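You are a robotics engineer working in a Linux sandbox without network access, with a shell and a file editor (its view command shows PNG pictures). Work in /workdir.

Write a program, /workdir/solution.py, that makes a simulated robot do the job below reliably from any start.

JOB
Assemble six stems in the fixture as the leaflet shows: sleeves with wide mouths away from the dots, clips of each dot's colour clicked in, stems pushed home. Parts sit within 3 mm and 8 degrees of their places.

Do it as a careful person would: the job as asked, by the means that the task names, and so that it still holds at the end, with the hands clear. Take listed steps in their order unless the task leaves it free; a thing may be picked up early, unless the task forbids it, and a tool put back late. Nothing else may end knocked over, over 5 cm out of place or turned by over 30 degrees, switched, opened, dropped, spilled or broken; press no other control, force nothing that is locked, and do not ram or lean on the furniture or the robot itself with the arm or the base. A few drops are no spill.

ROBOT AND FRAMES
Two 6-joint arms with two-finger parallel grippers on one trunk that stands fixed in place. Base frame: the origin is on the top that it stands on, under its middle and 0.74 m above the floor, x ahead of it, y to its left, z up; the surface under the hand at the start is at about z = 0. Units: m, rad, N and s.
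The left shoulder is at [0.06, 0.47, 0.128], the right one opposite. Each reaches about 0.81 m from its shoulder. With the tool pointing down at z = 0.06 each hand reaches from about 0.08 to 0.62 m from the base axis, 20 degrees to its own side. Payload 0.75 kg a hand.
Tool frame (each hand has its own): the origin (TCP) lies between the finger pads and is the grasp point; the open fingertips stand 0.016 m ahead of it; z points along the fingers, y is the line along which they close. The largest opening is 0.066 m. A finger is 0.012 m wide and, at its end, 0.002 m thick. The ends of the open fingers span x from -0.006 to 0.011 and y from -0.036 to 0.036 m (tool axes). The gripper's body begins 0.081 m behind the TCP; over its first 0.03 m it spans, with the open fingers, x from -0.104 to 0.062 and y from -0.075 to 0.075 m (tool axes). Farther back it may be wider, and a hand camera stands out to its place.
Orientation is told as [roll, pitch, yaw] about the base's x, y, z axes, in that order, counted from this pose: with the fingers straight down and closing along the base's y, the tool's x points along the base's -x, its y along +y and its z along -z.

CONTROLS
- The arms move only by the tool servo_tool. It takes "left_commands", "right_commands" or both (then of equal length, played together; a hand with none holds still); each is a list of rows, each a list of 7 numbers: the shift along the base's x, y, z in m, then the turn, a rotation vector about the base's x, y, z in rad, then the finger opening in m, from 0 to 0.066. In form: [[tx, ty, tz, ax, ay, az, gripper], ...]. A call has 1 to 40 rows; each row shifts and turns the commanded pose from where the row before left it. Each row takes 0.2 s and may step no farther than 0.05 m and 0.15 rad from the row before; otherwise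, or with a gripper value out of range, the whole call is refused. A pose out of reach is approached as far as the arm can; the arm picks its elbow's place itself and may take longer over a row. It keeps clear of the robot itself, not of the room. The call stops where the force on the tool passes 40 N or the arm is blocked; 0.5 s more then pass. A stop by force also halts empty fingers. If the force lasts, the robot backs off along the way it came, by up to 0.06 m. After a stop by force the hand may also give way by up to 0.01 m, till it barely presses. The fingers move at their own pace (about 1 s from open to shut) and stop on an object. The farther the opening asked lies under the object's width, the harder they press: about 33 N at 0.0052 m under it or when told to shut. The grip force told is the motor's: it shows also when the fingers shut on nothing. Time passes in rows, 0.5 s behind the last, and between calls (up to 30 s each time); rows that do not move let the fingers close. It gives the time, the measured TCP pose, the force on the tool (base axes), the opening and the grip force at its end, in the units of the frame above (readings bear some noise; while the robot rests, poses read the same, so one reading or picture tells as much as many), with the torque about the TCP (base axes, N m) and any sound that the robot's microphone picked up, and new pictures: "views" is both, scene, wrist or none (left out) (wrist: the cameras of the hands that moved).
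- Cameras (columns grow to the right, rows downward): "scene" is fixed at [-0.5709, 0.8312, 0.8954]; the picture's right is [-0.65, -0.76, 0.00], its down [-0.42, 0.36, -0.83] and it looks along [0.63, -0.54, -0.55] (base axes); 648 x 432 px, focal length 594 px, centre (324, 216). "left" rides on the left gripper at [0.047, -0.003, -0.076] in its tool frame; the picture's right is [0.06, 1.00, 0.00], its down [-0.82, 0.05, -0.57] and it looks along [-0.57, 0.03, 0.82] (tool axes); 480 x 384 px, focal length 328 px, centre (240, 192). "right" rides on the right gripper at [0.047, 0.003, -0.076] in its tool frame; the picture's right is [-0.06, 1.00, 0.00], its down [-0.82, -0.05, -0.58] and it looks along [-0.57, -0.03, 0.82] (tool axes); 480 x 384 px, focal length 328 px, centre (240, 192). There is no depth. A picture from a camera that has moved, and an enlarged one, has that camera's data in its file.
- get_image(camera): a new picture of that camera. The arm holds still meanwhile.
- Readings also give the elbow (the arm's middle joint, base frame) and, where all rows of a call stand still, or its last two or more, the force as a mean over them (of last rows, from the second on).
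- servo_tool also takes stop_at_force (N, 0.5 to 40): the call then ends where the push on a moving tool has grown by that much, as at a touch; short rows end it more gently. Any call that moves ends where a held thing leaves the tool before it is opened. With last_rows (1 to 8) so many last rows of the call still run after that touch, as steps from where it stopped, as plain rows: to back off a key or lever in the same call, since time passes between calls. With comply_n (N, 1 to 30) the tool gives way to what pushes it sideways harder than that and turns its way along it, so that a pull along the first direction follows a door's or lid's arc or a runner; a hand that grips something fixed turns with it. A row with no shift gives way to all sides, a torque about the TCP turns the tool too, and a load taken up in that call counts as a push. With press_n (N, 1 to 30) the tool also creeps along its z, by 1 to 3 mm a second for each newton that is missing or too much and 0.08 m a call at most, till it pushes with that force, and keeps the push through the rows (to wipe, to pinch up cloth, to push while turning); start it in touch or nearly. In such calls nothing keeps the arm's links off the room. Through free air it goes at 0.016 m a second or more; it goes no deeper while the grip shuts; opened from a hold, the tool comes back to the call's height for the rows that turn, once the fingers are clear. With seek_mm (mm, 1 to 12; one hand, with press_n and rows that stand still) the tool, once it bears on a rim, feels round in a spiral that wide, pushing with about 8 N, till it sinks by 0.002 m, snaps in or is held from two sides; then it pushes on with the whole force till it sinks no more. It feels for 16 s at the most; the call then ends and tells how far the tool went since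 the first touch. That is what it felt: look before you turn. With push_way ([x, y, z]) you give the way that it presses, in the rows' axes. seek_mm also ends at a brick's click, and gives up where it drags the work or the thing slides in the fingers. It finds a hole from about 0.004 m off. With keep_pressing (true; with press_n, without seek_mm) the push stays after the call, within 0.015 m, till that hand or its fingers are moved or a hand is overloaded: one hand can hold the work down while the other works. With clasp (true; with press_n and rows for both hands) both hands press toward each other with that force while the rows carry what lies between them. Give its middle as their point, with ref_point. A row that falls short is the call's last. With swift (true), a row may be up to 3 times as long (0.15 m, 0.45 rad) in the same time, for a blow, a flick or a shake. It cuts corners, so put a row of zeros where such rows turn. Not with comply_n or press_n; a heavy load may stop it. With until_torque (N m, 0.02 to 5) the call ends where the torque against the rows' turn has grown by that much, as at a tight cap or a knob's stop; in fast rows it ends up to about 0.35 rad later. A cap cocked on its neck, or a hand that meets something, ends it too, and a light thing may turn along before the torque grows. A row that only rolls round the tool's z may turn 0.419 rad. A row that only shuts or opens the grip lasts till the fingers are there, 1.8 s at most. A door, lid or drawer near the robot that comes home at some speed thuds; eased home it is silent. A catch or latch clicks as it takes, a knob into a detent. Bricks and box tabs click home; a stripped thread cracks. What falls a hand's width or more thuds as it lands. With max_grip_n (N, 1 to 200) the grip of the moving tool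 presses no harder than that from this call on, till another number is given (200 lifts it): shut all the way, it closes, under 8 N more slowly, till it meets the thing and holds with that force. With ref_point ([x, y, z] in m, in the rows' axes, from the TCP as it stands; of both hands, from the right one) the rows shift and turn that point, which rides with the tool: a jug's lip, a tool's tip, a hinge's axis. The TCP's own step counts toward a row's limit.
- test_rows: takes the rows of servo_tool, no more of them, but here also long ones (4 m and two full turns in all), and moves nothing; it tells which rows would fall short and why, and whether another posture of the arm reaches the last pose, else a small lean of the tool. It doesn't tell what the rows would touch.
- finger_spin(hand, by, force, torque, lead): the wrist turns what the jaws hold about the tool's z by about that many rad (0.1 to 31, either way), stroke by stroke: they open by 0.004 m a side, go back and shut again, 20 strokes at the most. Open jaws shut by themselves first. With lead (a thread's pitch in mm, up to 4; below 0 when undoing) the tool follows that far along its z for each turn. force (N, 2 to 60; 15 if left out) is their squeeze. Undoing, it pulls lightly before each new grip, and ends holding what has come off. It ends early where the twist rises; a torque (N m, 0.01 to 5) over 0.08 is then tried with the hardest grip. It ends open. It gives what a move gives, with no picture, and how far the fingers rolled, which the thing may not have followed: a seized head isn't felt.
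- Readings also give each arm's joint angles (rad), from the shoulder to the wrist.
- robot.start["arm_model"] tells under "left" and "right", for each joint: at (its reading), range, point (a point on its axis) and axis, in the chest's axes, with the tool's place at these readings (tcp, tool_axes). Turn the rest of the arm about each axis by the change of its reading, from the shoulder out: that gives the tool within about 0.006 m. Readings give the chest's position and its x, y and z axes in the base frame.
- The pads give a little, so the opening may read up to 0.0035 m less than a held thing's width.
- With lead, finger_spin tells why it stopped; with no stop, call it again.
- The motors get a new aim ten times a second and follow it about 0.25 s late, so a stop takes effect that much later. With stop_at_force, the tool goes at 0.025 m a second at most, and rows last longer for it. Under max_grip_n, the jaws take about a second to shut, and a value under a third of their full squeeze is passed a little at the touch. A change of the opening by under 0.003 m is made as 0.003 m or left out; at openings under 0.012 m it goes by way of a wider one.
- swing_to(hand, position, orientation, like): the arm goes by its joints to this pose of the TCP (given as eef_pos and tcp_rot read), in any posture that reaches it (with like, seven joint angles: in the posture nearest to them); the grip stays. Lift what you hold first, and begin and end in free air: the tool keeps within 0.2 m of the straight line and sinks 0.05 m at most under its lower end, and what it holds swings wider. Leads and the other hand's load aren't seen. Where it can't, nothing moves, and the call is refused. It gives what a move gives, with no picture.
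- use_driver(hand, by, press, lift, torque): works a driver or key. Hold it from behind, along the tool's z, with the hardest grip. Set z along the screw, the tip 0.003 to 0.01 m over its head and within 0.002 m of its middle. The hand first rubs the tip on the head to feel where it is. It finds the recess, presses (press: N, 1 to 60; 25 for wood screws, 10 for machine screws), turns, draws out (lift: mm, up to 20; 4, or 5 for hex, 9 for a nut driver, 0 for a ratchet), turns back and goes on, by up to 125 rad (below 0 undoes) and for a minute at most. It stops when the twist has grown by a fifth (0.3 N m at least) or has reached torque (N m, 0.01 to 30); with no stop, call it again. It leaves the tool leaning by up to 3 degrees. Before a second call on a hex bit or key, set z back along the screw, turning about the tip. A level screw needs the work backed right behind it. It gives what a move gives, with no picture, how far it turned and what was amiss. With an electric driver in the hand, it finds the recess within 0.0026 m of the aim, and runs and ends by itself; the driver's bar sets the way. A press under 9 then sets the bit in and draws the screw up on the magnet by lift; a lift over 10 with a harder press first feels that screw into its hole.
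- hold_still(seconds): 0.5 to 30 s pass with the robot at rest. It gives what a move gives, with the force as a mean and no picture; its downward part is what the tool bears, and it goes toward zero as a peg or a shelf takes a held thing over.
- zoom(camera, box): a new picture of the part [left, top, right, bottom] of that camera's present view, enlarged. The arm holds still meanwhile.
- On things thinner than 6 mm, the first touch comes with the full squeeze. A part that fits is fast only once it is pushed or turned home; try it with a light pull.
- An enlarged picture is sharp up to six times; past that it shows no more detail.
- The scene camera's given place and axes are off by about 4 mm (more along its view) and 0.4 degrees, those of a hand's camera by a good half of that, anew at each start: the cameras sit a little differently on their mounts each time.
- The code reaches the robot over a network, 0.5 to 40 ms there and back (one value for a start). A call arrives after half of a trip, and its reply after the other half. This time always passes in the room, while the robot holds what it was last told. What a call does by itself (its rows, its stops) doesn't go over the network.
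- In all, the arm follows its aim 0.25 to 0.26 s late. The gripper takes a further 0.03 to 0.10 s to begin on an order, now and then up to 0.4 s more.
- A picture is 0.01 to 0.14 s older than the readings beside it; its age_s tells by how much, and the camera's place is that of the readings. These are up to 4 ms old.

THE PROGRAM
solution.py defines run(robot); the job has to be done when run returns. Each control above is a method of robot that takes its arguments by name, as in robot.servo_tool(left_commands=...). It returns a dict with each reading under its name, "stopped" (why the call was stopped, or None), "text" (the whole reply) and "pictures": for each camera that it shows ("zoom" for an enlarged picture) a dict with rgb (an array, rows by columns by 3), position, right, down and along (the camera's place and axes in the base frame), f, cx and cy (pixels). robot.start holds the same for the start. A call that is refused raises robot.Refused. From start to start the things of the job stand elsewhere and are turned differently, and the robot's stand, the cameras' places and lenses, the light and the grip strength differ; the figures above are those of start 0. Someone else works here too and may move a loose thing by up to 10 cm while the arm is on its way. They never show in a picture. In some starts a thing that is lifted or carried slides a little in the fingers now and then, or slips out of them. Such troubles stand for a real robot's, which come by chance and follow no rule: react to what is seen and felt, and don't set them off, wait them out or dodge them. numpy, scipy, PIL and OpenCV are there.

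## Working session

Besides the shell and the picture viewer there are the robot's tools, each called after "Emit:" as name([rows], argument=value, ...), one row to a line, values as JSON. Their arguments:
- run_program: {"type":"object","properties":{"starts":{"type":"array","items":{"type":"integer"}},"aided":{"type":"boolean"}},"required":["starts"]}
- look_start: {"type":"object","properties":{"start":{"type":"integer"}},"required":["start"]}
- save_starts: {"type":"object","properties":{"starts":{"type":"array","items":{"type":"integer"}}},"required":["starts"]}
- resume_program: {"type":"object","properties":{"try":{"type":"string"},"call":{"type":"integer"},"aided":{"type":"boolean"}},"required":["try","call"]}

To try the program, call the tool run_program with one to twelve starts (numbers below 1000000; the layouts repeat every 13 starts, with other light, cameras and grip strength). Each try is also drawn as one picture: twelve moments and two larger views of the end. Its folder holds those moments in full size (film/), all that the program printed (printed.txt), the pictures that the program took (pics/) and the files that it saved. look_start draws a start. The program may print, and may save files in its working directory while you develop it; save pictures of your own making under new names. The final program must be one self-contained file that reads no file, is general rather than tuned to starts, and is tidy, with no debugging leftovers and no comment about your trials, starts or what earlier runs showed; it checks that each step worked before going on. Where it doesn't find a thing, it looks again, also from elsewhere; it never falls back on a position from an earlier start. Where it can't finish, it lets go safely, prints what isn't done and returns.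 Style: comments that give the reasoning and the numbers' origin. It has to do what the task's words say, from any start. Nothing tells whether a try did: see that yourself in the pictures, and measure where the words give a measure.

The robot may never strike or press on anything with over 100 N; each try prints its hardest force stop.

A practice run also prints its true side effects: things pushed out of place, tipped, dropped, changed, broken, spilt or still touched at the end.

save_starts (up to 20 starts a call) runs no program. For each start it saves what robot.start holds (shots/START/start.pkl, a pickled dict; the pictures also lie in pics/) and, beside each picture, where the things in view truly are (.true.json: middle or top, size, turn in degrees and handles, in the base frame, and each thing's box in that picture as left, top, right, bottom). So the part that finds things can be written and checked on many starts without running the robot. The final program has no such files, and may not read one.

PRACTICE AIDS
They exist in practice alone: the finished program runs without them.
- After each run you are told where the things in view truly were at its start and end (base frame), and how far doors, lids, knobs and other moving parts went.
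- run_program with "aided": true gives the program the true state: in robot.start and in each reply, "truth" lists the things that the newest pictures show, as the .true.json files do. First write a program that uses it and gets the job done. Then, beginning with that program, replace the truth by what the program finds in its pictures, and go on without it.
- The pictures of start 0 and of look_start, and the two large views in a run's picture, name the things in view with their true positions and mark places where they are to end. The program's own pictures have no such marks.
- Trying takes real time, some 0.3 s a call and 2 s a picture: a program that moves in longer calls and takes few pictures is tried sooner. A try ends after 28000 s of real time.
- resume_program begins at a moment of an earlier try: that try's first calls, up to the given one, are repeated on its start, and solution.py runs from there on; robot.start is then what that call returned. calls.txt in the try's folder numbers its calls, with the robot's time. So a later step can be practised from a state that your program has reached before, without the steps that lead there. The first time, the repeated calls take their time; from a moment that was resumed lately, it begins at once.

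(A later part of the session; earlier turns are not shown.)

```bash
cd /workdir; ls; wc -l dev/p*.py solution.py; cmp solution.py tmp/final_a.py && echo same; ls runs | tail -20
```

```text
__pycache__
dev
dev_022
dev_027
dev_043
log.txt
pics
raw.pkl
runs
shots
solution.py
start0
tmp
   180 dev/p1_geom.py
   253 dev/p2_vision.py
   169 dev/p3_shapes.py
   377 dev/p4_arm.py
   357 dev/p5_plan.py
   800 dev/p6_job.py
    69 dev/parts.py
  2136 solution.py
  4341 total
same
075_start251
075_start252
075_start253
075_start254
075_start255
075_start256
076_start300
076_start301
076_start302
076_start303
076_start304
076_start305
076_start306
076_start307
076_start308
076_start309
076_start310
076_start311
077_start301
078_start301
```

```bash
cd /workdir; cat dev/mk.sh; cat dev/p1.py
```

```text
#!/bin/bash
cd /workdir; cat dev/p1_geom.py dev/p2_vision.py dev/p3_shapes.py dev/p4_arm.py dev/p5_plan.py dev/p6_job.py $(for f in "$@"; do echo dev/$f.py; done) > solution.py; python3 -m py_compile solution.pycat: dev/p1.py: No such file or directory
```

```bash
cd /workdir; cat dev/p1_geom.py dev/p2_vision.py
```

```text
"""Assembles six stems in their fixture: a sleeve into each cradle, a clip of the dot's colour
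into the sleeve's pocket, and a stem through both.

The arms are soft, and their readings are off by more than the parts' play, so the hand cameras
guide all of it. Edge models of the things are matched to the pictures, and a Kalman filter turns
each match into a better idea of where the hand is. Every step is checked, by sight, by the width
of the grip or by ear, and is done again if it has failed."""

from collections import namedtuple
from contextlib import suppress
from copy import copy
from itertools import product

import cv2
import numpy as np
from scipy.linalg import block_diag
from scipy.spatial.transform import Rotation

# ----------------------------------------------------------------------------- poses
# Lengths are in mm throughout; only the calls to the robot use metres. A pose is a
# 4 x 4 matrix, a twist is [shift in mm, rotation vector in rad].

DEG = np.pi / 180
DOWN = np.diag([-1.0, 1.0, -1.0])       # the tool's axes at roll = pitch = yaw = 0


def pose(R=None, p=(0, 0, 0)):
    T = np.eye(4)
    T[:3, 3] = p
    if R is not None:
        T[:3, :3] = R
    return T


def shift(x=0.0, y=0.0, z=0.0):
    return pose(None, (x, y, z))


def turn(x=0.0, y=0.0, z=0.0):
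    return pose(cv2.Rodrigues(np.array([x, y, z], float))[0])


def inv(T):
    return pose(T[:3, :3].T, -T[:3, :3].T @ T[:3, 3])


def apply(T, points):
    return np.asarray(points, float) @ T[:3, :3].T + T[:3, 3]


def rotvec(T):
    return Rotation.from_matrix(T[:3, :3]).as_rotvec()


def twist(T):
    return np.r_[T[:3, 3], rotvec(T)]


def untwist(d):
    return shift(*d[:3]) @ turn(*d[3:])


def gap(A, B):
    """The twist in the base's axes that takes pose A to pose B."""
    return np.r_[B[:3, 3] - A[:3, 3], rotvec(B @ inv(A))]


def nudge(T, d):
    """Pose T moved by a twist in the base's axes."""
    return pose(turn(*d[3:])[:3, :3] @ T[:3, :3], T[:3, 3] + d[:3])


def heading(T):
    return np.arctan2(T[1, 0], T[0, 0])


def level(T, z=None):
    """Pose T laid flat, optionally at height z."""
    return shift(T[0, 3], T[1, 3], T[2, 3] if z is None else z) @ turn(z=heading(T))


def spread(x, y, z, roll, pitch, yaw):
    """Standard deviations of a pose along and about its own axes, from mm and degrees."""
    return np.array([x, y, z, roll * DEG, pitch * DEG, yaw * DEG])


def near(seen, wanted, limits):
    return seen is not None and bool((np.abs(twist(inv(wanted) @ seen)) < limits).all())


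def norm(v):
    return float(np.linalg.norm(v))


def axes_pose(axes, p):
    U, _, V = np.linalg.svd(np.array(axes, float).T)    # the readings are rounded
    return pose(U @ V, p)


# ----------------------------------------------------------------------------- shapes

class Shape:
    """A rigid thing as the edges that show in a picture and the solids that hide them."""

    def __init__(self, colour=None, solid=0.0):
        self.colour = colour
        self.core = np.outer(np.linspace(-solid, solid, 30 if solid else 0), (1, 0, 0))     # points inside it
        self.faces = []                     # flat sides: the normal, and points with their shades
        self.marks = np.zeros((0, 6))       # points on sharp edges, with their tangents
        self.boxes = np.zeros((0, 2, 3))
        self.tubes = []                     # round bodies about x: x0, r0, x1, r1, points

    def line(self, a, b, count):
        a, b = np.array(a, float), np.array(b, float)
        points = a + np.outer((np.arange(count) + 0.5) / count, b - a)
        self._add(points, np.tile((b - a) / norm(b - a), (count, 1)))

    def chain(self, corners, counts):
        for i, count in enumerate(counts):
            self.line(corners[i], corners[(i + 1) % len(corners)], count)

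    def arc(self, centre, u, v, radius, count, start=-180, end=180):
        a = (start + (end - start) * (np.arange(count)[:, None] + 0.5) / count) * DEG
        self._add(centre + radius * (np.cos(a) * u + np.sin(a) * v), np.cos(a) * v - np.sin(a) * u)

    def ring(self, x, radius, count, half=180):
        """A circle about x, or the part of it within `half` degrees of the top."""
        self.arc(np.array([x, 0, 0]), np.array([0, 0, 1]), np.array([0, 1, 0]), radius, count, -half, half)

    def box(self, a, b):
        self.boxes = np.vstack([self.boxes, [[np.minimum(a, b), np.maximum(a, b)]]])

    def tube(self, x0, r0, x1, r1, count):
        self.tubes.append((x0, r0, x1, r1, count))

    def face(self, normal, *grids):
        """Each grid is lists of x, y and z, and the logarithm of its brightness there."""
        self.faces.append((np.array(normal), np.array([(*p, shade) for *axes, shade in grids for p in product(*axes)])))

    def _add(self, points, tangents):
        self.marks = np.vstack([self.marks, np.hstack([points, tangents])])

    def all_edges(self, eye):
        """The sharp edges and the outlines of the round bodies as seen from the eye."""
        rows = [self.marks]
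        for x0, r0, x1, r1, count in self.tubes:
            slope = (r1 - r0) / (x1 - x0)
            cosine = (r0 + slope * (eye[0] - x0)) / np.hypot(eye[1], eye[2])
            t = (np.arange(count)[:, None] + 0.5) / max(count, 1)
            for side in (-1, 1):
                a = np.arctan2(eye[2], eye[1]) + side * np.arccos(np.clip(cosine, -1, 1))
                along = np.array([1, slope * np.cos(a), slope * np.sin(a)])
                first = np.array([x0, r0 * np.cos(a), r0 * np.sin(a)])
                rows.append(np.hstack([first + t * (x1 - x0) * along, np.tile(along / norm(along), (count, 1))]))
        return np.vstack(rows)

    def edges(self, eye):
        rows = self.all_edges(eye)
        return rows[~self.hides(rows[:, :3], eye)]

    def hides(self, points, eye, margin=-0.3):
        """Which points a solid hides from the eye. Solids are grown by the margin: shrunk a
        little so as not to hide their own edges, grown to keep clear of another thing's."""
        way = eye - points
        way[np.abs(way) < 1e-6] = 1e-6
        hidden = np.zeros(len(points), bool)
        if len(self.boxes):
            a = (self.boxes[:, 0] - margin - points[:, None]) / way[:, None]
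            b = (self.boxes[:, 1] + margin - points[:, None]) / way[:, None]
            enters, leaves = np.minimum(a, b).max(2), np.maximum(a, b).min(2)
            hidden = ((leaves > enters) & (leaves > 0)).any(1)
        for x0, r0, x1, r1, _ in self.tubes:
            a = (min(x0, x1) - margin - points[:, 0]) / way[:, 0]
            b = (max(x0, x1) + margin - points[:, 0]) / way[:, 0]
            enters, leaves = np.maximum(np.minimum(a, b), 0), np.maximum(a, b)
            closest = -(points[:, 1:] * way[:, 1:]).sum(1) / (way[:, 1:] ** 2).sum(1)
            across = points[:, 1:] + np.clip(closest, enters, leaves)[:, None] * way[:, 1:]
            hidden |= (leaves > enters) & (np.hypot(*across.T) < min(r0, r1) + margin)
        return hidden


# ----------------------------------------------------------------------------- pictures

FAINT = 0.03        # a slope of 3 % per pixel is half believed to be an edge: thrice the grain

# Colours as log(red / green), log(blue / green). They lie at least 0.28 apart, and a
# camera's cast shifts them by less than 0.1.
PALETTE = {"grey": (0, -0.03), "table": (-0.2, -0.22), "wood": (0.24, -0.36), "orange": (0.6, -0.66),
           "red": (0.75, -0.1), "green": (-0.52, -0.44), "blue": (-0.33, 0.42)}


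class Picture:
    """A hand camera's picture. Points given to it are in the camera's own frame."""

    def __init__(self, data):
        self.rgb = np.asarray(data["rgb"])
        self.f = data["f"]
        self.centre = np.array([data["cx"], data["cy"]]) - 0.5
        self.size = np.array(self.rgb.shape[1::-1])
        # In logarithms a contrast does not depend on how bright the light is; the offset
        # keeps the grain of dark parts from counting as contrast.
        self.log = cv2.GaussianBlur(np.log(self.rgb.astype(np.float32) + 20), (0, 0), 0.7)
        self.free = np.ones(self.rgb.shape[:2], np.uint8)
        self._maps = self._colours = None

    def project(self, points):
        return points[..., :2] / np.maximum(points[..., 2:], 1) * self.f + self.centre

    def cover(self, polygon):
        """Leave out what lies behind this polygon, and 3 px of blur round it."""
        corners = np.round(self.project(polygon)).astype(np.int32)
        cv2.fillPoly(self.free, [corners], 0)
        cv2.polylines(self.free, [corners], True, 0, 6)

    def without(self, points):
        """A copy that leaves out the hull of these points."""
        rest = copy(self)
        rest.free = self.free.copy()
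        rest.cover(points[cv2.convexHull(np.float32(self.project(points)), returnPoints=False)[:, 0]])
        return rest

    def shows(self, pixels):
        i = np.clip(np.round(pixels).astype(int), 0, self.size - 1)
        return (i > 2).all(-1) & (i < self.size - 3).all(-1) & (self.free[i[..., 1], i[..., 0]] > 0)

    def colours(self):
        """For each pixel, the index of the nearest colour of the palette."""
        if self._colours is None:
            log = np.log(cv2.GaussianBlur(self.rgb.astype(np.float32), (0, 0), 1.0) + 10)
            tint = log[..., [0, 2]] - log[..., 1:2]
            self._colours = ((tint[:, :, None] - np.float32(list(PALETTE.values()))) ** 2).sum(3).argmin(2)
        return self._colours

    def share(self, colour, points):
        """What share of these points shows this colour; 0 if hardly any is in view."""
        pixels = self.project(points)
        u, v = np.round(pixels[self.shows(pixels)]).astype(int).T
        return float(np.mean(self.colours()[v, u] == list(PALETTE).index(colour))) if len(u) > len(points) / 4 else 0.0

    def overlap(self, colour, pixels):
        """Intersection over union of these pixels' hull and this colour's patch round it."""
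        hull = cv2.convexHull(np.float32(pixels))[:, 0]
        middle = (hull.min(0) + hull.max(0)) / 2
        outlines = (np.int32(np.round(middle + scale * (hull - middle))) for scale in (1, 2))
        inner, outer = (cv2.fillPoly(np.zeros_like(self.free), [outline], 1) & self.free for outline in outlines)
        patch = outer & (self.colours() == list(PALETTE).index(colour))
        return (inner & patch).sum() / ((inner | patch).sum() + 1)

    def patches(self, camera, colour, length, width, height):
        """Poses in the world, best first, where a level rectangle of this size has this
        colour and its surroundings have not. Which end is which is left open."""
        like = self.colours() == list(PALETTE).index(colour)
        layers = np.dstack([like * self.free, self.free]).astype(np.float32)
        distance = (height - camera[2, 3]) / camera[2, 2]
        cell = max(distance / 200, min(width / 6, 5))
        count = int(2.2 * distance / cell)
        lens = np.array([[self.f, 0, self.centre[0]], [0, self.f, self.centre[1]], [0, 0, 1]])
        margin = min(0.45 * width + 2, 10)
        boxes = [(int((length + m) / cell) | 1, int((width + m) / cell) | 1) for m in (0, 2 * margin, 4 * margin)]
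        found = []
        for yaw in np.linspace(0, np.pi, int(np.clip(2.5 * length / width, 16, 72)), endpoint=False):
            plane = shift(*apply(camera, (0, 0, distance))) @ turn(z=yaw) @ shift(-count * cell / 2, -count * cell / 2)
            warp = lens @ (inv(camera) @ plane)[:3, [0, 1, 3]] * [cell, cell, 1]
            flat = cv2.warpPerspective(layers, warp, (count, count), flags=cv2.WARP_INVERSE_MAP | cv2.INTER_LINEAR)
            inner, middle, outer = (cv2.boxFilter(flat, -1, box, normalize=False, borderType=cv2.BORDER_CONSTANT)
                                    for box in boxes)
            ring, in_view = outer - middle, inner[..., 1] / np.prod(boxes[0])
            score = (inner[..., 0] / (inner[..., 1] + 1e-3) - ring[..., 0] / (ring[..., 1] + 1e-3)) * np.sqrt(np.abs(in_view))
            score = cv2.GaussianBlur(score * (in_view > 0.5), (0, 0), 0.6)
            for v, u in np.argwhere((score > 0.45) & (score >= cv2.dilate(score, np.ones(boxes[0][::-1])))):
                found.append((score[v, u], plane @ shift(u * cell, v * cell)))
        kept = []
        for _, T in sorted(found, key=lambda item: -item[0]):
            if not any((np.abs(apply(inv(other), T[:3, 3])[:2]) < (0.6 * length, width + 4)).all() for other in kept):
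                kept.append(T)
        return kept

    def edge_maps(self):
        """For eight directions, how surely each pixel lies on an edge with that normal."""
        if self._maps is None:
            gx, gy = cv2.Sobel(self.log, -1, 1, 0) / 8, cv2.Sobel(self.log, -1, 0, 1) / 8
            xx, xy, yy = (gx * gx).mean(2), (gx * gy).mean(2), (gy * gy).mean(2)
            self._maps = []
            for a in np.arange(8) * np.pi / 4:
                swing = (xx - yy) / 2 * np.float32(np.cos(a)) + xy * np.float32(np.sin(a))
                across, along = (np.sqrt(np.maximum((xx + yy) / 2 + s * swing, 0)) for s in (1, -1))
                excess = np.maximum(across - along, 0) ** 2
                self._maps.append(excess / (excess + np.float32(FAINT ** 2)) * self.free)
        return self._maps

    def nearest_edges(self, pixels, normals, sigma):
        """How far along each normal the likeliest edge lies, and how likely it is."""
        reach = np.ceil(2.5 * sigma) + 1
        steps = np.arange(-reach - 1, reach + 1.01, 0.5)
        line = pixels[:, None] + normals[:, None] * steps[:, None]
        beside = normals[:, None, ::-1] * [-1, 1]
        profile = sum(cv2.remap(self.log, (line + s * beside).astype(np.float32), None, cv2.INTER_LINEAR,
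                                borderMode=cv2.BORDER_REPLICATE) for s in (-1.5, 0, 1.5)) / 3
        slope = np.sqrt((((profile[:, 4:] - profile[:, :-4]) / 2) ** 2).mean(2))
        before, here, after = slope[:, :-2], slope[:, 1:-1], slope[:, 2:]
        offsets = steps[3:-3] + 0.25 * (before - after) / np.minimum(before - 2 * here + after, -1e-9)
        peaks = (here >= before) & (here > after) & (here > FAINT / 3) & self.shows(line[:, 3:-3])
        likely = peaks * here ** 2 / (here ** 2 + FAINT ** 2) * np.exp(-0.5 * (offsets / sigma).clip(-9, 9) ** 2)
        best = np.arange(len(pixels)), likely.argmax(1)
        return np.where(likely[best] > 0, offsets[best], 0), likely[best]


class Match:
    """Fits a shape's edges to a picture, starting from a guess of its pose in the camera.

    The guess comes with a covariance along the shape's own axes. Blockers are other things
    (shape, pose in the camera) that may hide parts of it. Afterwards `pose` is the result,
    `information` what the picture alone tells about it, `score` the share of the edges in
    view that are there, `seen` their number and `whole` their share of all that face the camera."""

    def __init__(self, picture, shape, guess, covariance, blockers=()):
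        self.picture, self.shape, self.blockers = picture, shape, blockers
        self.guess, self.covariance = guess, covariance
        self.pose, self.information = guess, np.zeros((6, 6))
        self.score, self.seen, self.whole, self.merit = 0.0, 0, 0.0, -np.inf
        for start, sigma in self._starts():
            self._refine(start, sigma)

    def _unblocked(self, points):
        keep = points[:, 2] > 20
        for shape, place in self.blockers:
            keep &= ~shape.hides(apply(inv(place), points), inv(place)[:3, 3], 0.7)
        return keep

    def _view(self, T):
        """The edge points in sight: pixels, normals, and the pixels' derivatives by a twist."""
        edges = self.shape.edges(inv(T)[:3, 3])
        edges = edges[self._unblocked(apply(T, edges[:, :3]))]
        points = apply(T, edges[:, :3])
        pixels = self.picture.project(points)
        lens = np.concatenate([np.tile(np.eye(2), (len(points), 1, 1)), -points[:, :2, None] / points[:, 2:, None]], 2)
        by_shift = lens @ T[:3, :3] * (self.picture.f / points[:, 2, None, None])
        tangents = (by_shift @ edges[:, 3:, None])[..., 0]
        normals = tangents[:, ::-1] * [1, -1] / (np.linalg.norm(tangents, axis=1, keepdims=True) + 1e-9)
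        return pixels, normals, np.concatenate([by_shift, np.cross(edges[:, None, :3], by_shift)], 2)

    def _starts(self):
        """Where the guess is looser than an edge search can span, try a grid of poses within
        2.5 sigma, each at every shift in the picture, and start from the best few."""
        pixels, normals, slopes = self._view(self.guess)
        inside = self.picture.shows(pixels)
        if inside.sum() < 10:
            return []
        root = np.linalg.cholesky(self.covariance)
        slopes = slopes[inside] @ root
        across = (normals[inside, None] @ slopes)[:, 0]
        if norm(across) / np.sqrt(len(across)) < 1.2:
            return [(self.guess, 2.0)]
        shifting = slopes.mean(0)
        others = np.linalg.svd(shifting)[2][2:].T
        _, sizes, modes = np.linalg.svd(across @ others / np.sqrt(len(across)), full_matrices=False)
        pitch = 2.0
        while np.prod(2 * np.floor(2.5 * sizes / pitch) + 1) > 130:
            pitch *= 1.1
        axes = [np.arange(-np.floor(2.5 * s / pitch), np.floor(2.5 * s / pitch) + 1) * pitch / max(s, 1e-9) for s in sizes]
        grid = np.stack(np.meshgrid(*axes), -1).reshape(-1, 4)
        grid = grid[np.linalg.norm(grid, axis=1) < 3] @ modes @ others.T
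        reach = int(min(3 * np.linalg.norm(shifting, axis=1).max() + 2, 60))
        maps = [np.pad(cv2.GaussianBlur(m, (0, 0), 0.5 * pitch), 2 * reach) for m in self.picture.edge_maps()]
        moves = np.stack(np.meshgrid(*[np.arange(-reach, reach + 1)] * 2), -1) @ np.linalg.pinv(shifting).T
        found = []
        for deviation in grid:
            pixels, normals, _ = self._view(self.guess @ untwist(root @ deviation))
            kinds = np.round(np.arctan2(normals[:, 1], normals[:, 0]) * 8 / np.pi).astype(int) % 8
            close = ((pixels > -reach) & (pixels < self.picture.size + reach - 1)).all(1)
            stride = close.sum() // 250 + 1
            votes = np.zeros(moves.shape[:2], np.float32)
            for (u, v), kind in zip(np.round(pixels[close][::stride]).astype(int) + reach, kinds[close][::stride]):
                votes += maps[kind][v:v + 2 * reach + 1, u:u + 2 * reach + 1]
            votes *= stride * np.exp(-0.01 * ((moves + deviation) ** 2).sum(2))
            best = np.unravel_index(votes.argmax(), votes.shape)
            found.append((votes[best], deviation + moves[best]))
        found.sort(key=lambda item: -item[0])
        return [(self.guess @ untwist(root @ deviation), 1.2 * pitch) for _, deviation in found[:4]]

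    def _refine(self, T, first_sigma):
        """Gauss-Newton steps on the edges' offsets, with an ever narrower search."""
        # A seventh unknown is how many pixels fatter shade and blur make the thing look,
        # lest that be taken for its being nearer.
        stiffness, fat = block_diag(np.linalg.inv(self.covariance), 1 / 0.5 ** 2), 0.0
        for sigma in np.r_[np.geomspace(first_sigma, 1.0, 6), 1.0, 1.0]:
            outline, normals, slopes = self._view(T)
            inside = self.picture.shows(outline)
            if inside.sum() < 10:
                return
            pixels, normals = outline[inside], normals[inside]
            outward = np.sign(((pixels - pixels.mean(0)) * normals).sum(1))
            offsets, likely = self.picture.nearest_edges(pixels + fat * outward[:, None] * normals, normals, sigma)
            rows = np.c_[(normals[:, None] @ slopes[inside])[:, 0], outward]
            deviation, step = np.r_[twist(inv(self.guess) @ T), fat], np.zeros(7)
            # Neighbouring points err alike, so together they count as 40 at most, of 0.4 px each.
            trust = likely * min(1, 40 / len(rows)) / 0.4 ** 2
            for _ in range(3):
                weights = trust / (1 + ((offsets - rows @ step) / (0.7 * sigma)) ** 2)
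                normal = rows.T * weights @ rows
                step = np.linalg.solve(normal + stiffness, rows.T @ (weights * offsets) - stiffness @ deviation)
            T, fat = T @ untwist(step[:6]), fat + step[6]
        information = normal[:6, :6] - np.outer(normal[6, :6], normal[6, :6]) / (normal[6, 6] + stiffness[6, 6])
        # A long thing may be fitted to a shadow, but then the table shows through it.
        core = apply(T, self.shape.core)
        score, weight = likely.mean() * (1 - self.picture.share("table", core[self._unblocked(core)])), len(likely)
        # A clip's edges are much the same from all sides, so its colour has to decide.
        # Glare may wash out half of it, though.
        if self.shape.faces:
            share, shading = self._likeness(T)
            score *= min(1, 2 * share)
            weight = self.picture.overlap(self.shape.colour, outline) ** 3 * (max(share, 0.5) * shading) ** 2
        merit = weight * score ** 2 * np.exp(-0.005 * deviation @ stiffness @ deviation)
        if merit > self.merit:
            self.pose, self.information, self.merit = T, information, merit
            self.score, self.seen, self.whole = score, len(likely), inside.mean()

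    def _likeness(self, T):
        """From 0 to 1, how well the colour of the faces in sight fits, and how well their shades."""
        eye, samples, misfits = inv(T)[:3, 3], [], []
        for normal, face in self.shape.faces:
            points = apply(T, face[:, :3])
            pixels = self.picture.project(points)
            keep = self.picture.shows(pixels) & self._unblocked(points)
            if normal @ eye > 0.45 * norm(eye) and keep.sum() > 3:
                u, v = np.round(pixels[keep]).astype(int).T
                misfit = self.picture.log[v, u].mean(1) - face[keep, 3]
                samples += list(points[keep])
                misfits += list(misfit - misfit.mean())
        if not samples:
            return 0.0, 0.0
        # Shadows and gloss alone make a misfit of about 0.15.
        return self.picture.share(self.shape.colour, np.array(samples)), 1 / (1 + (max(np.std(misfits) - 0.15, 0) / 0.2) ** 2)
```

```bash
cd /workdir; cat dev/p3_shapes.py
```

```text
# ----------------------------------------------------------------------------- the things
# All sizes are the things' own, measured in close-up pictures. The world is the fixture's
# frame: origin on the table under its middle, x along the row of bays, the dots towards -y.

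PITCH = 48.0                                # from bay to bay
PLATE, BEAM, POSTS = 12.0, 29.6, 45.4       # heights of the fixture's three levels
DOT_Y, DOT_RADIUS = -72.0, 8.4
SLEEVE_AXIS = 12.5                          # above whatever a sleeve lies on
STEM_AXIS, CLIP_MIDDLE = 5.5, 3.5           # likewise
SEAT = 42.5                                 # height of a seated sleeve's axis
POCKET = 3.0                                # the pocket's middle, along the sleeve
BOARD, RAIL = 8.5, 16.5                     # the rack: a board, and on it the rail where the clips wait


def bay_x(bay):
    return PITCH * (bay - 2.5)


def fixture_shape():
    shape = Shape()
    shape.box((-149.5, -99.3, 0), (149.5, 67.6, PLATE))
    shape.chain([(-149.5, -99.3, PLATE), (149.5, -99.3, PLATE), (149.5, 67.6, PLATE), (-149.5, 67.6, PLATE)],
                [50, 30, 50, 30])
    for x in map(bay_x, range(6)):
        shape.arc(np.array([x, DOT_Y, PLATE]), *np.eye(3)[:2], DOT_RADIUS, 16)
        shape.box((x - 7.9, -56, PLATE), (x + 7.9, 56, BEAM))
        for sx in (-1, 1):
            shape.line((x + sx * 7.9, -40.15, BEAM), (x + sx * 7.9, 40.15, BEAM), 16)
            for sy in (-1, 1):
                def at(across, along, z):
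                    return x + sx * across, sy * along, z
                # A block under each end of the beam carries two L-shaped posts.
                shape.box(at(0, 40.15, PLATE), at(19.4, 56, BEAM))
                shape.box(at(15.15, 40.15, PLATE), at(19.4, 56, POSTS))
                shape.box(at(11.95, 51.7, PLATE), at(19.4, 56, POSTS))
                outline = [(19.4, 56), (11.95, 56), (11.95, 51.7), (15.15, 51.7), (15.15, 40.15), (19.4, 40.15)]
                shape.chain([at(a, b, POSTS) for a, b in outline], [3, 1, 1, 4, 1, 6])
                shape.chain([at(0, 56, PLATE), at(19.4, 56, PLATE), at(19.4, 56, POSTS)], [4, 6])
                shape.chain([at(7.9, 40.15, PLATE), at(19.4, 40.15, PLATE), at(19.4, 40.15, POSTS)], [2, 6])
                shape.chain([at(0, 56, BEAM), at(11.95, 56, BEAM), at(11.95, 56, POSTS)], [3, 3])
                shape.line(at(7.9, 40.15, BEAM), at(15.15, 40.15, BEAM), 2)
    return shape


def sleeve_shape():
    """x runs from the wide mouth to the narrow one, and the clip's pocket faces up."""
    shape = Shape("grey", 44)
    wide, waist, narrow, rib = 13.4, 11.65, 11.95, 13.4
    back, front, floor, rails = -6.5, 12.4, 8.7, 10.85      # the pocket
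    for end, radius, mouth in ((-1, wide, 9.5), (1, narrow, 8.0)):
        shape.tube(end * 51, radius - 1.3, end * 49.7, radius, 1)
        shape.ring(end * 49.7, radius, 24)
        shape.ring(end * 51, radius - 1.3, 24)
        shape.ring(end * 51, mouth, 20)
    shape.tube(-49.7, wide, -11.15, wide, 14)
    shape.tube(-11.15, waist, back, waist, 2)
    shape.tube(front, waist, 24, waist, 0)
    shape.tube(24, narrow, 49.7, narrow, 10)
    shape.ring(-11.15, wide, 30)
    shape.ring(-11.15, waist, 24)
    for a, b in ((14.55, 17.1), (21.3, 23.95)):
        shape.tube(a, rib, b, rib, 0)
        shape.ring(a, rib, 28)
        shape.ring(b, rib, 28)
    shape.box((back, -8, -8), (front, 8, floor))
    for x in (back, front):
        shape.ring(x, waist, 6, 30)
        shape.line((x, -6.4, floor), (x, 6.4, floor), 5)
    for s in (-1, 1):
        for a, b in ((-13.9, -11.3), (14.55, 17.1), (21.3, 23.95)):     # lugs at the sides
            shape.box((a, 0, -3.3), (b, s * 16.55, 3.3))
            for z in (-3.3, 3.3):
                shape.chain([(a, s * 13, z), (a, s * 16.55, z), (b, s * 16.55, z), (b, s * 13, z)], [2, 2, 2])
            for x in (a, b):
                shape.line((x, s * 16.55, 3.3), (x, s * 16.55, -3.3), 2)
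        shape.box((back, s * 6.4, 0), (front, s * 8.2, rails))
        shape.chain([(back, s * 6.4, rails), (front, s * 6.4, rails), (front, s * 8.2, rails), (back, s * 8.2, rails)],
                    [8, 1, 8, 1])
        shape.line((back, s * 6.4, floor), (front, s * 6.4, floor), 6)
    return shape


def stem_shape():
    """x runs from the forked head to the tip; the fork's slot is upright."""
    shape = Shape("orange", 90)
    profile = [(108, 2.7), (106, 4.5), (-68.8, 4.5), (-72.3, 7.0), (-75.9, 5.8), (-85.0, 5.8)]
    for a, b, count in zip(profile, profile[1:], (2, 45, 2, 2, 4)):
        shape.tube(*a, *b, count)
    # The long sides say nothing about where the stem ends, so the few edges across it count more.
    shape.ring(108, 2.7, 30)
    shape.ring(106, 4.5, 50)
    shape.ring(-72.3, 7.0, 16, 90)
    for a, b, y0, y1, z, counts in ((-85.0, -92.9, -8.2, 8.2, 5.0, [2, 6, 2, 6]),       # the collar
                                    (-92.9, -108, 2.9, 7.25, 4.8, [5, 2, 5]),           # the prongs
                                    (-92.9, -108, -2.9, -7.25, 4.8, [5, 2, 5])):
        shape.box((a, y0, -z), (b, y1, z))
        for s in (-1, 1):
            shape.chain([(a, y0, s * z), (b, y0, s * z), (b, y1, s * z), (a, y1, s * z)], counts)
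        for y in (y0, y1):
            shape.line((b, y, -z), (b, y, z), 3)
    return shape


def rod_shape():
    """The middle of a stem's shaft. That is all that surely shows of one that is perched."""
    shape = Shape("orange", 60)
    shape.tube(-68, 4.5, 68, 4.5, 40)
    return shape


def clip_shape(colour):
    """Two rails with a back wall and a floor; the roller sits between them at +x."""
    shape = Shape(colour)
    x, y, z, inner, back, roller = 8.5, 5.4, 3.5, 3.7, -5.4, 1.6
    shape.box((-x, -y, -z), (back, y, z))
    shape.box((-x, -y, -z), (roller, y, -1.5))
    shape.box((roller, -y, -1), (7, y, 1))
    shape.line((back, -inner, z), (back, inner, z), 5)
    shape.line((7, -inner, 0), (7, inner, 0), 4)
    for level_z in (1, -z):
        shape.line((roller, -inner, level_z), (roller, inner, level_z), 5)
    for s in (-1, 1):
        shape.box((-x, s * inner, -z), (x, s * y, z))
        shape.line((-x, -y, s * z), (-x, y, s * z), 7)
        shape.chain([(-x, s * y, z), (-x, s * y, -z), (x, s * y, -z), (x, s * y, z)], [4, 10, 4, 10])
        shape.chain([(roller, s * inner, -z), (x, s * inner, -z), (x, s * inner, z), (back, s * inner, z)], [4, 4, 8])
        shape.face((0, s, 0), ((-7, -3.5, 0, 3.5, 7), [s * y], (-2, 0, 2), 0))
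    rails, between = ((-7, -2.5, 2.5, 7), (-4.5, 4.5)), (-2, 0, 2)
    shape.face((0, 0, 1), (*rails, [z], 0), ([-7.2], between, [z], 0), ((-3.5, -2, -0.5), between, [2], -0.55),
               ((3.3, 4.8), (-1.8, 1.8), [2.3], -0.05))
    shape.face((0, 0, -1), (*rails, [-z], 0), ((-7, -4.5, -2, 0), between, [-z], 0), ((3.8, 5.3), (-1.8, 1.8), [-2], -0.2))
    shape.face((-1, 0, 0), ([-x], (-3.5, 0, 3.5), between, 0))
    shape.face((1, 0, 0), ([x], (-4.5, 4.5), between, 0), ([7], (-1.8, 1.8), (-1, 1), -0.1))
    return shape


def rack_shape():
    shape = Shape()
    for x, y, z in ((115, 25, BOARD - 0.5), (110, 4, RAIL - 0.5)):
        shape.box((-x, -y, -20), (x, y, z))
        shape.chain([(-x, -y, z), (x, -y, z), (x, y, z), (-x, y, z)], [30, y // 2 + 1] * 2)
    return shape


def leaflet_shape():
    """The origin is the middle of its foot; it leans back by 30 degrees."""
    shape = Shape()
    shape.chain([(0, 210, 0), (151, 210, 263), (151, -210, 263), (0, -210, 0)], [40] * 4)
    return shape


def finger_shape(opening):
    """The fingers' sharp outlines in the hand's frame."""
    shape = Shape()
    for s in (-1, 1):
        y = opening / 2
        shape.chain([(-22.97, s * (y + 5.03), -50), (-4.97, s * y, 0), (4.97, s * y, 0), (4.97, s * (y + 1.78), 0),
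                     (9.92, s * (y + 13), -25)], [25, 10, 2, 16])
    return shape


def finger_shadows(opening):
    """Two polygons in the hand's frame that cover all that the camera sees of the fingers."""
    outline = np.array([(-30, 7, -70), (-5, 0, 0), (5, 0, 0), (5, 1.8, 0), (14, 21, -44), (15, 70, -44), (-30, 70, -70)])
    return [(outline + (0, opening / 2, 0)) * (1, s, 1) for s in (-1, 1)]


FIXTURE, ROD, RACK, LEAFLET = fixture_shape(), rod_shape(), rack_shape(), leaflet_shape()
```

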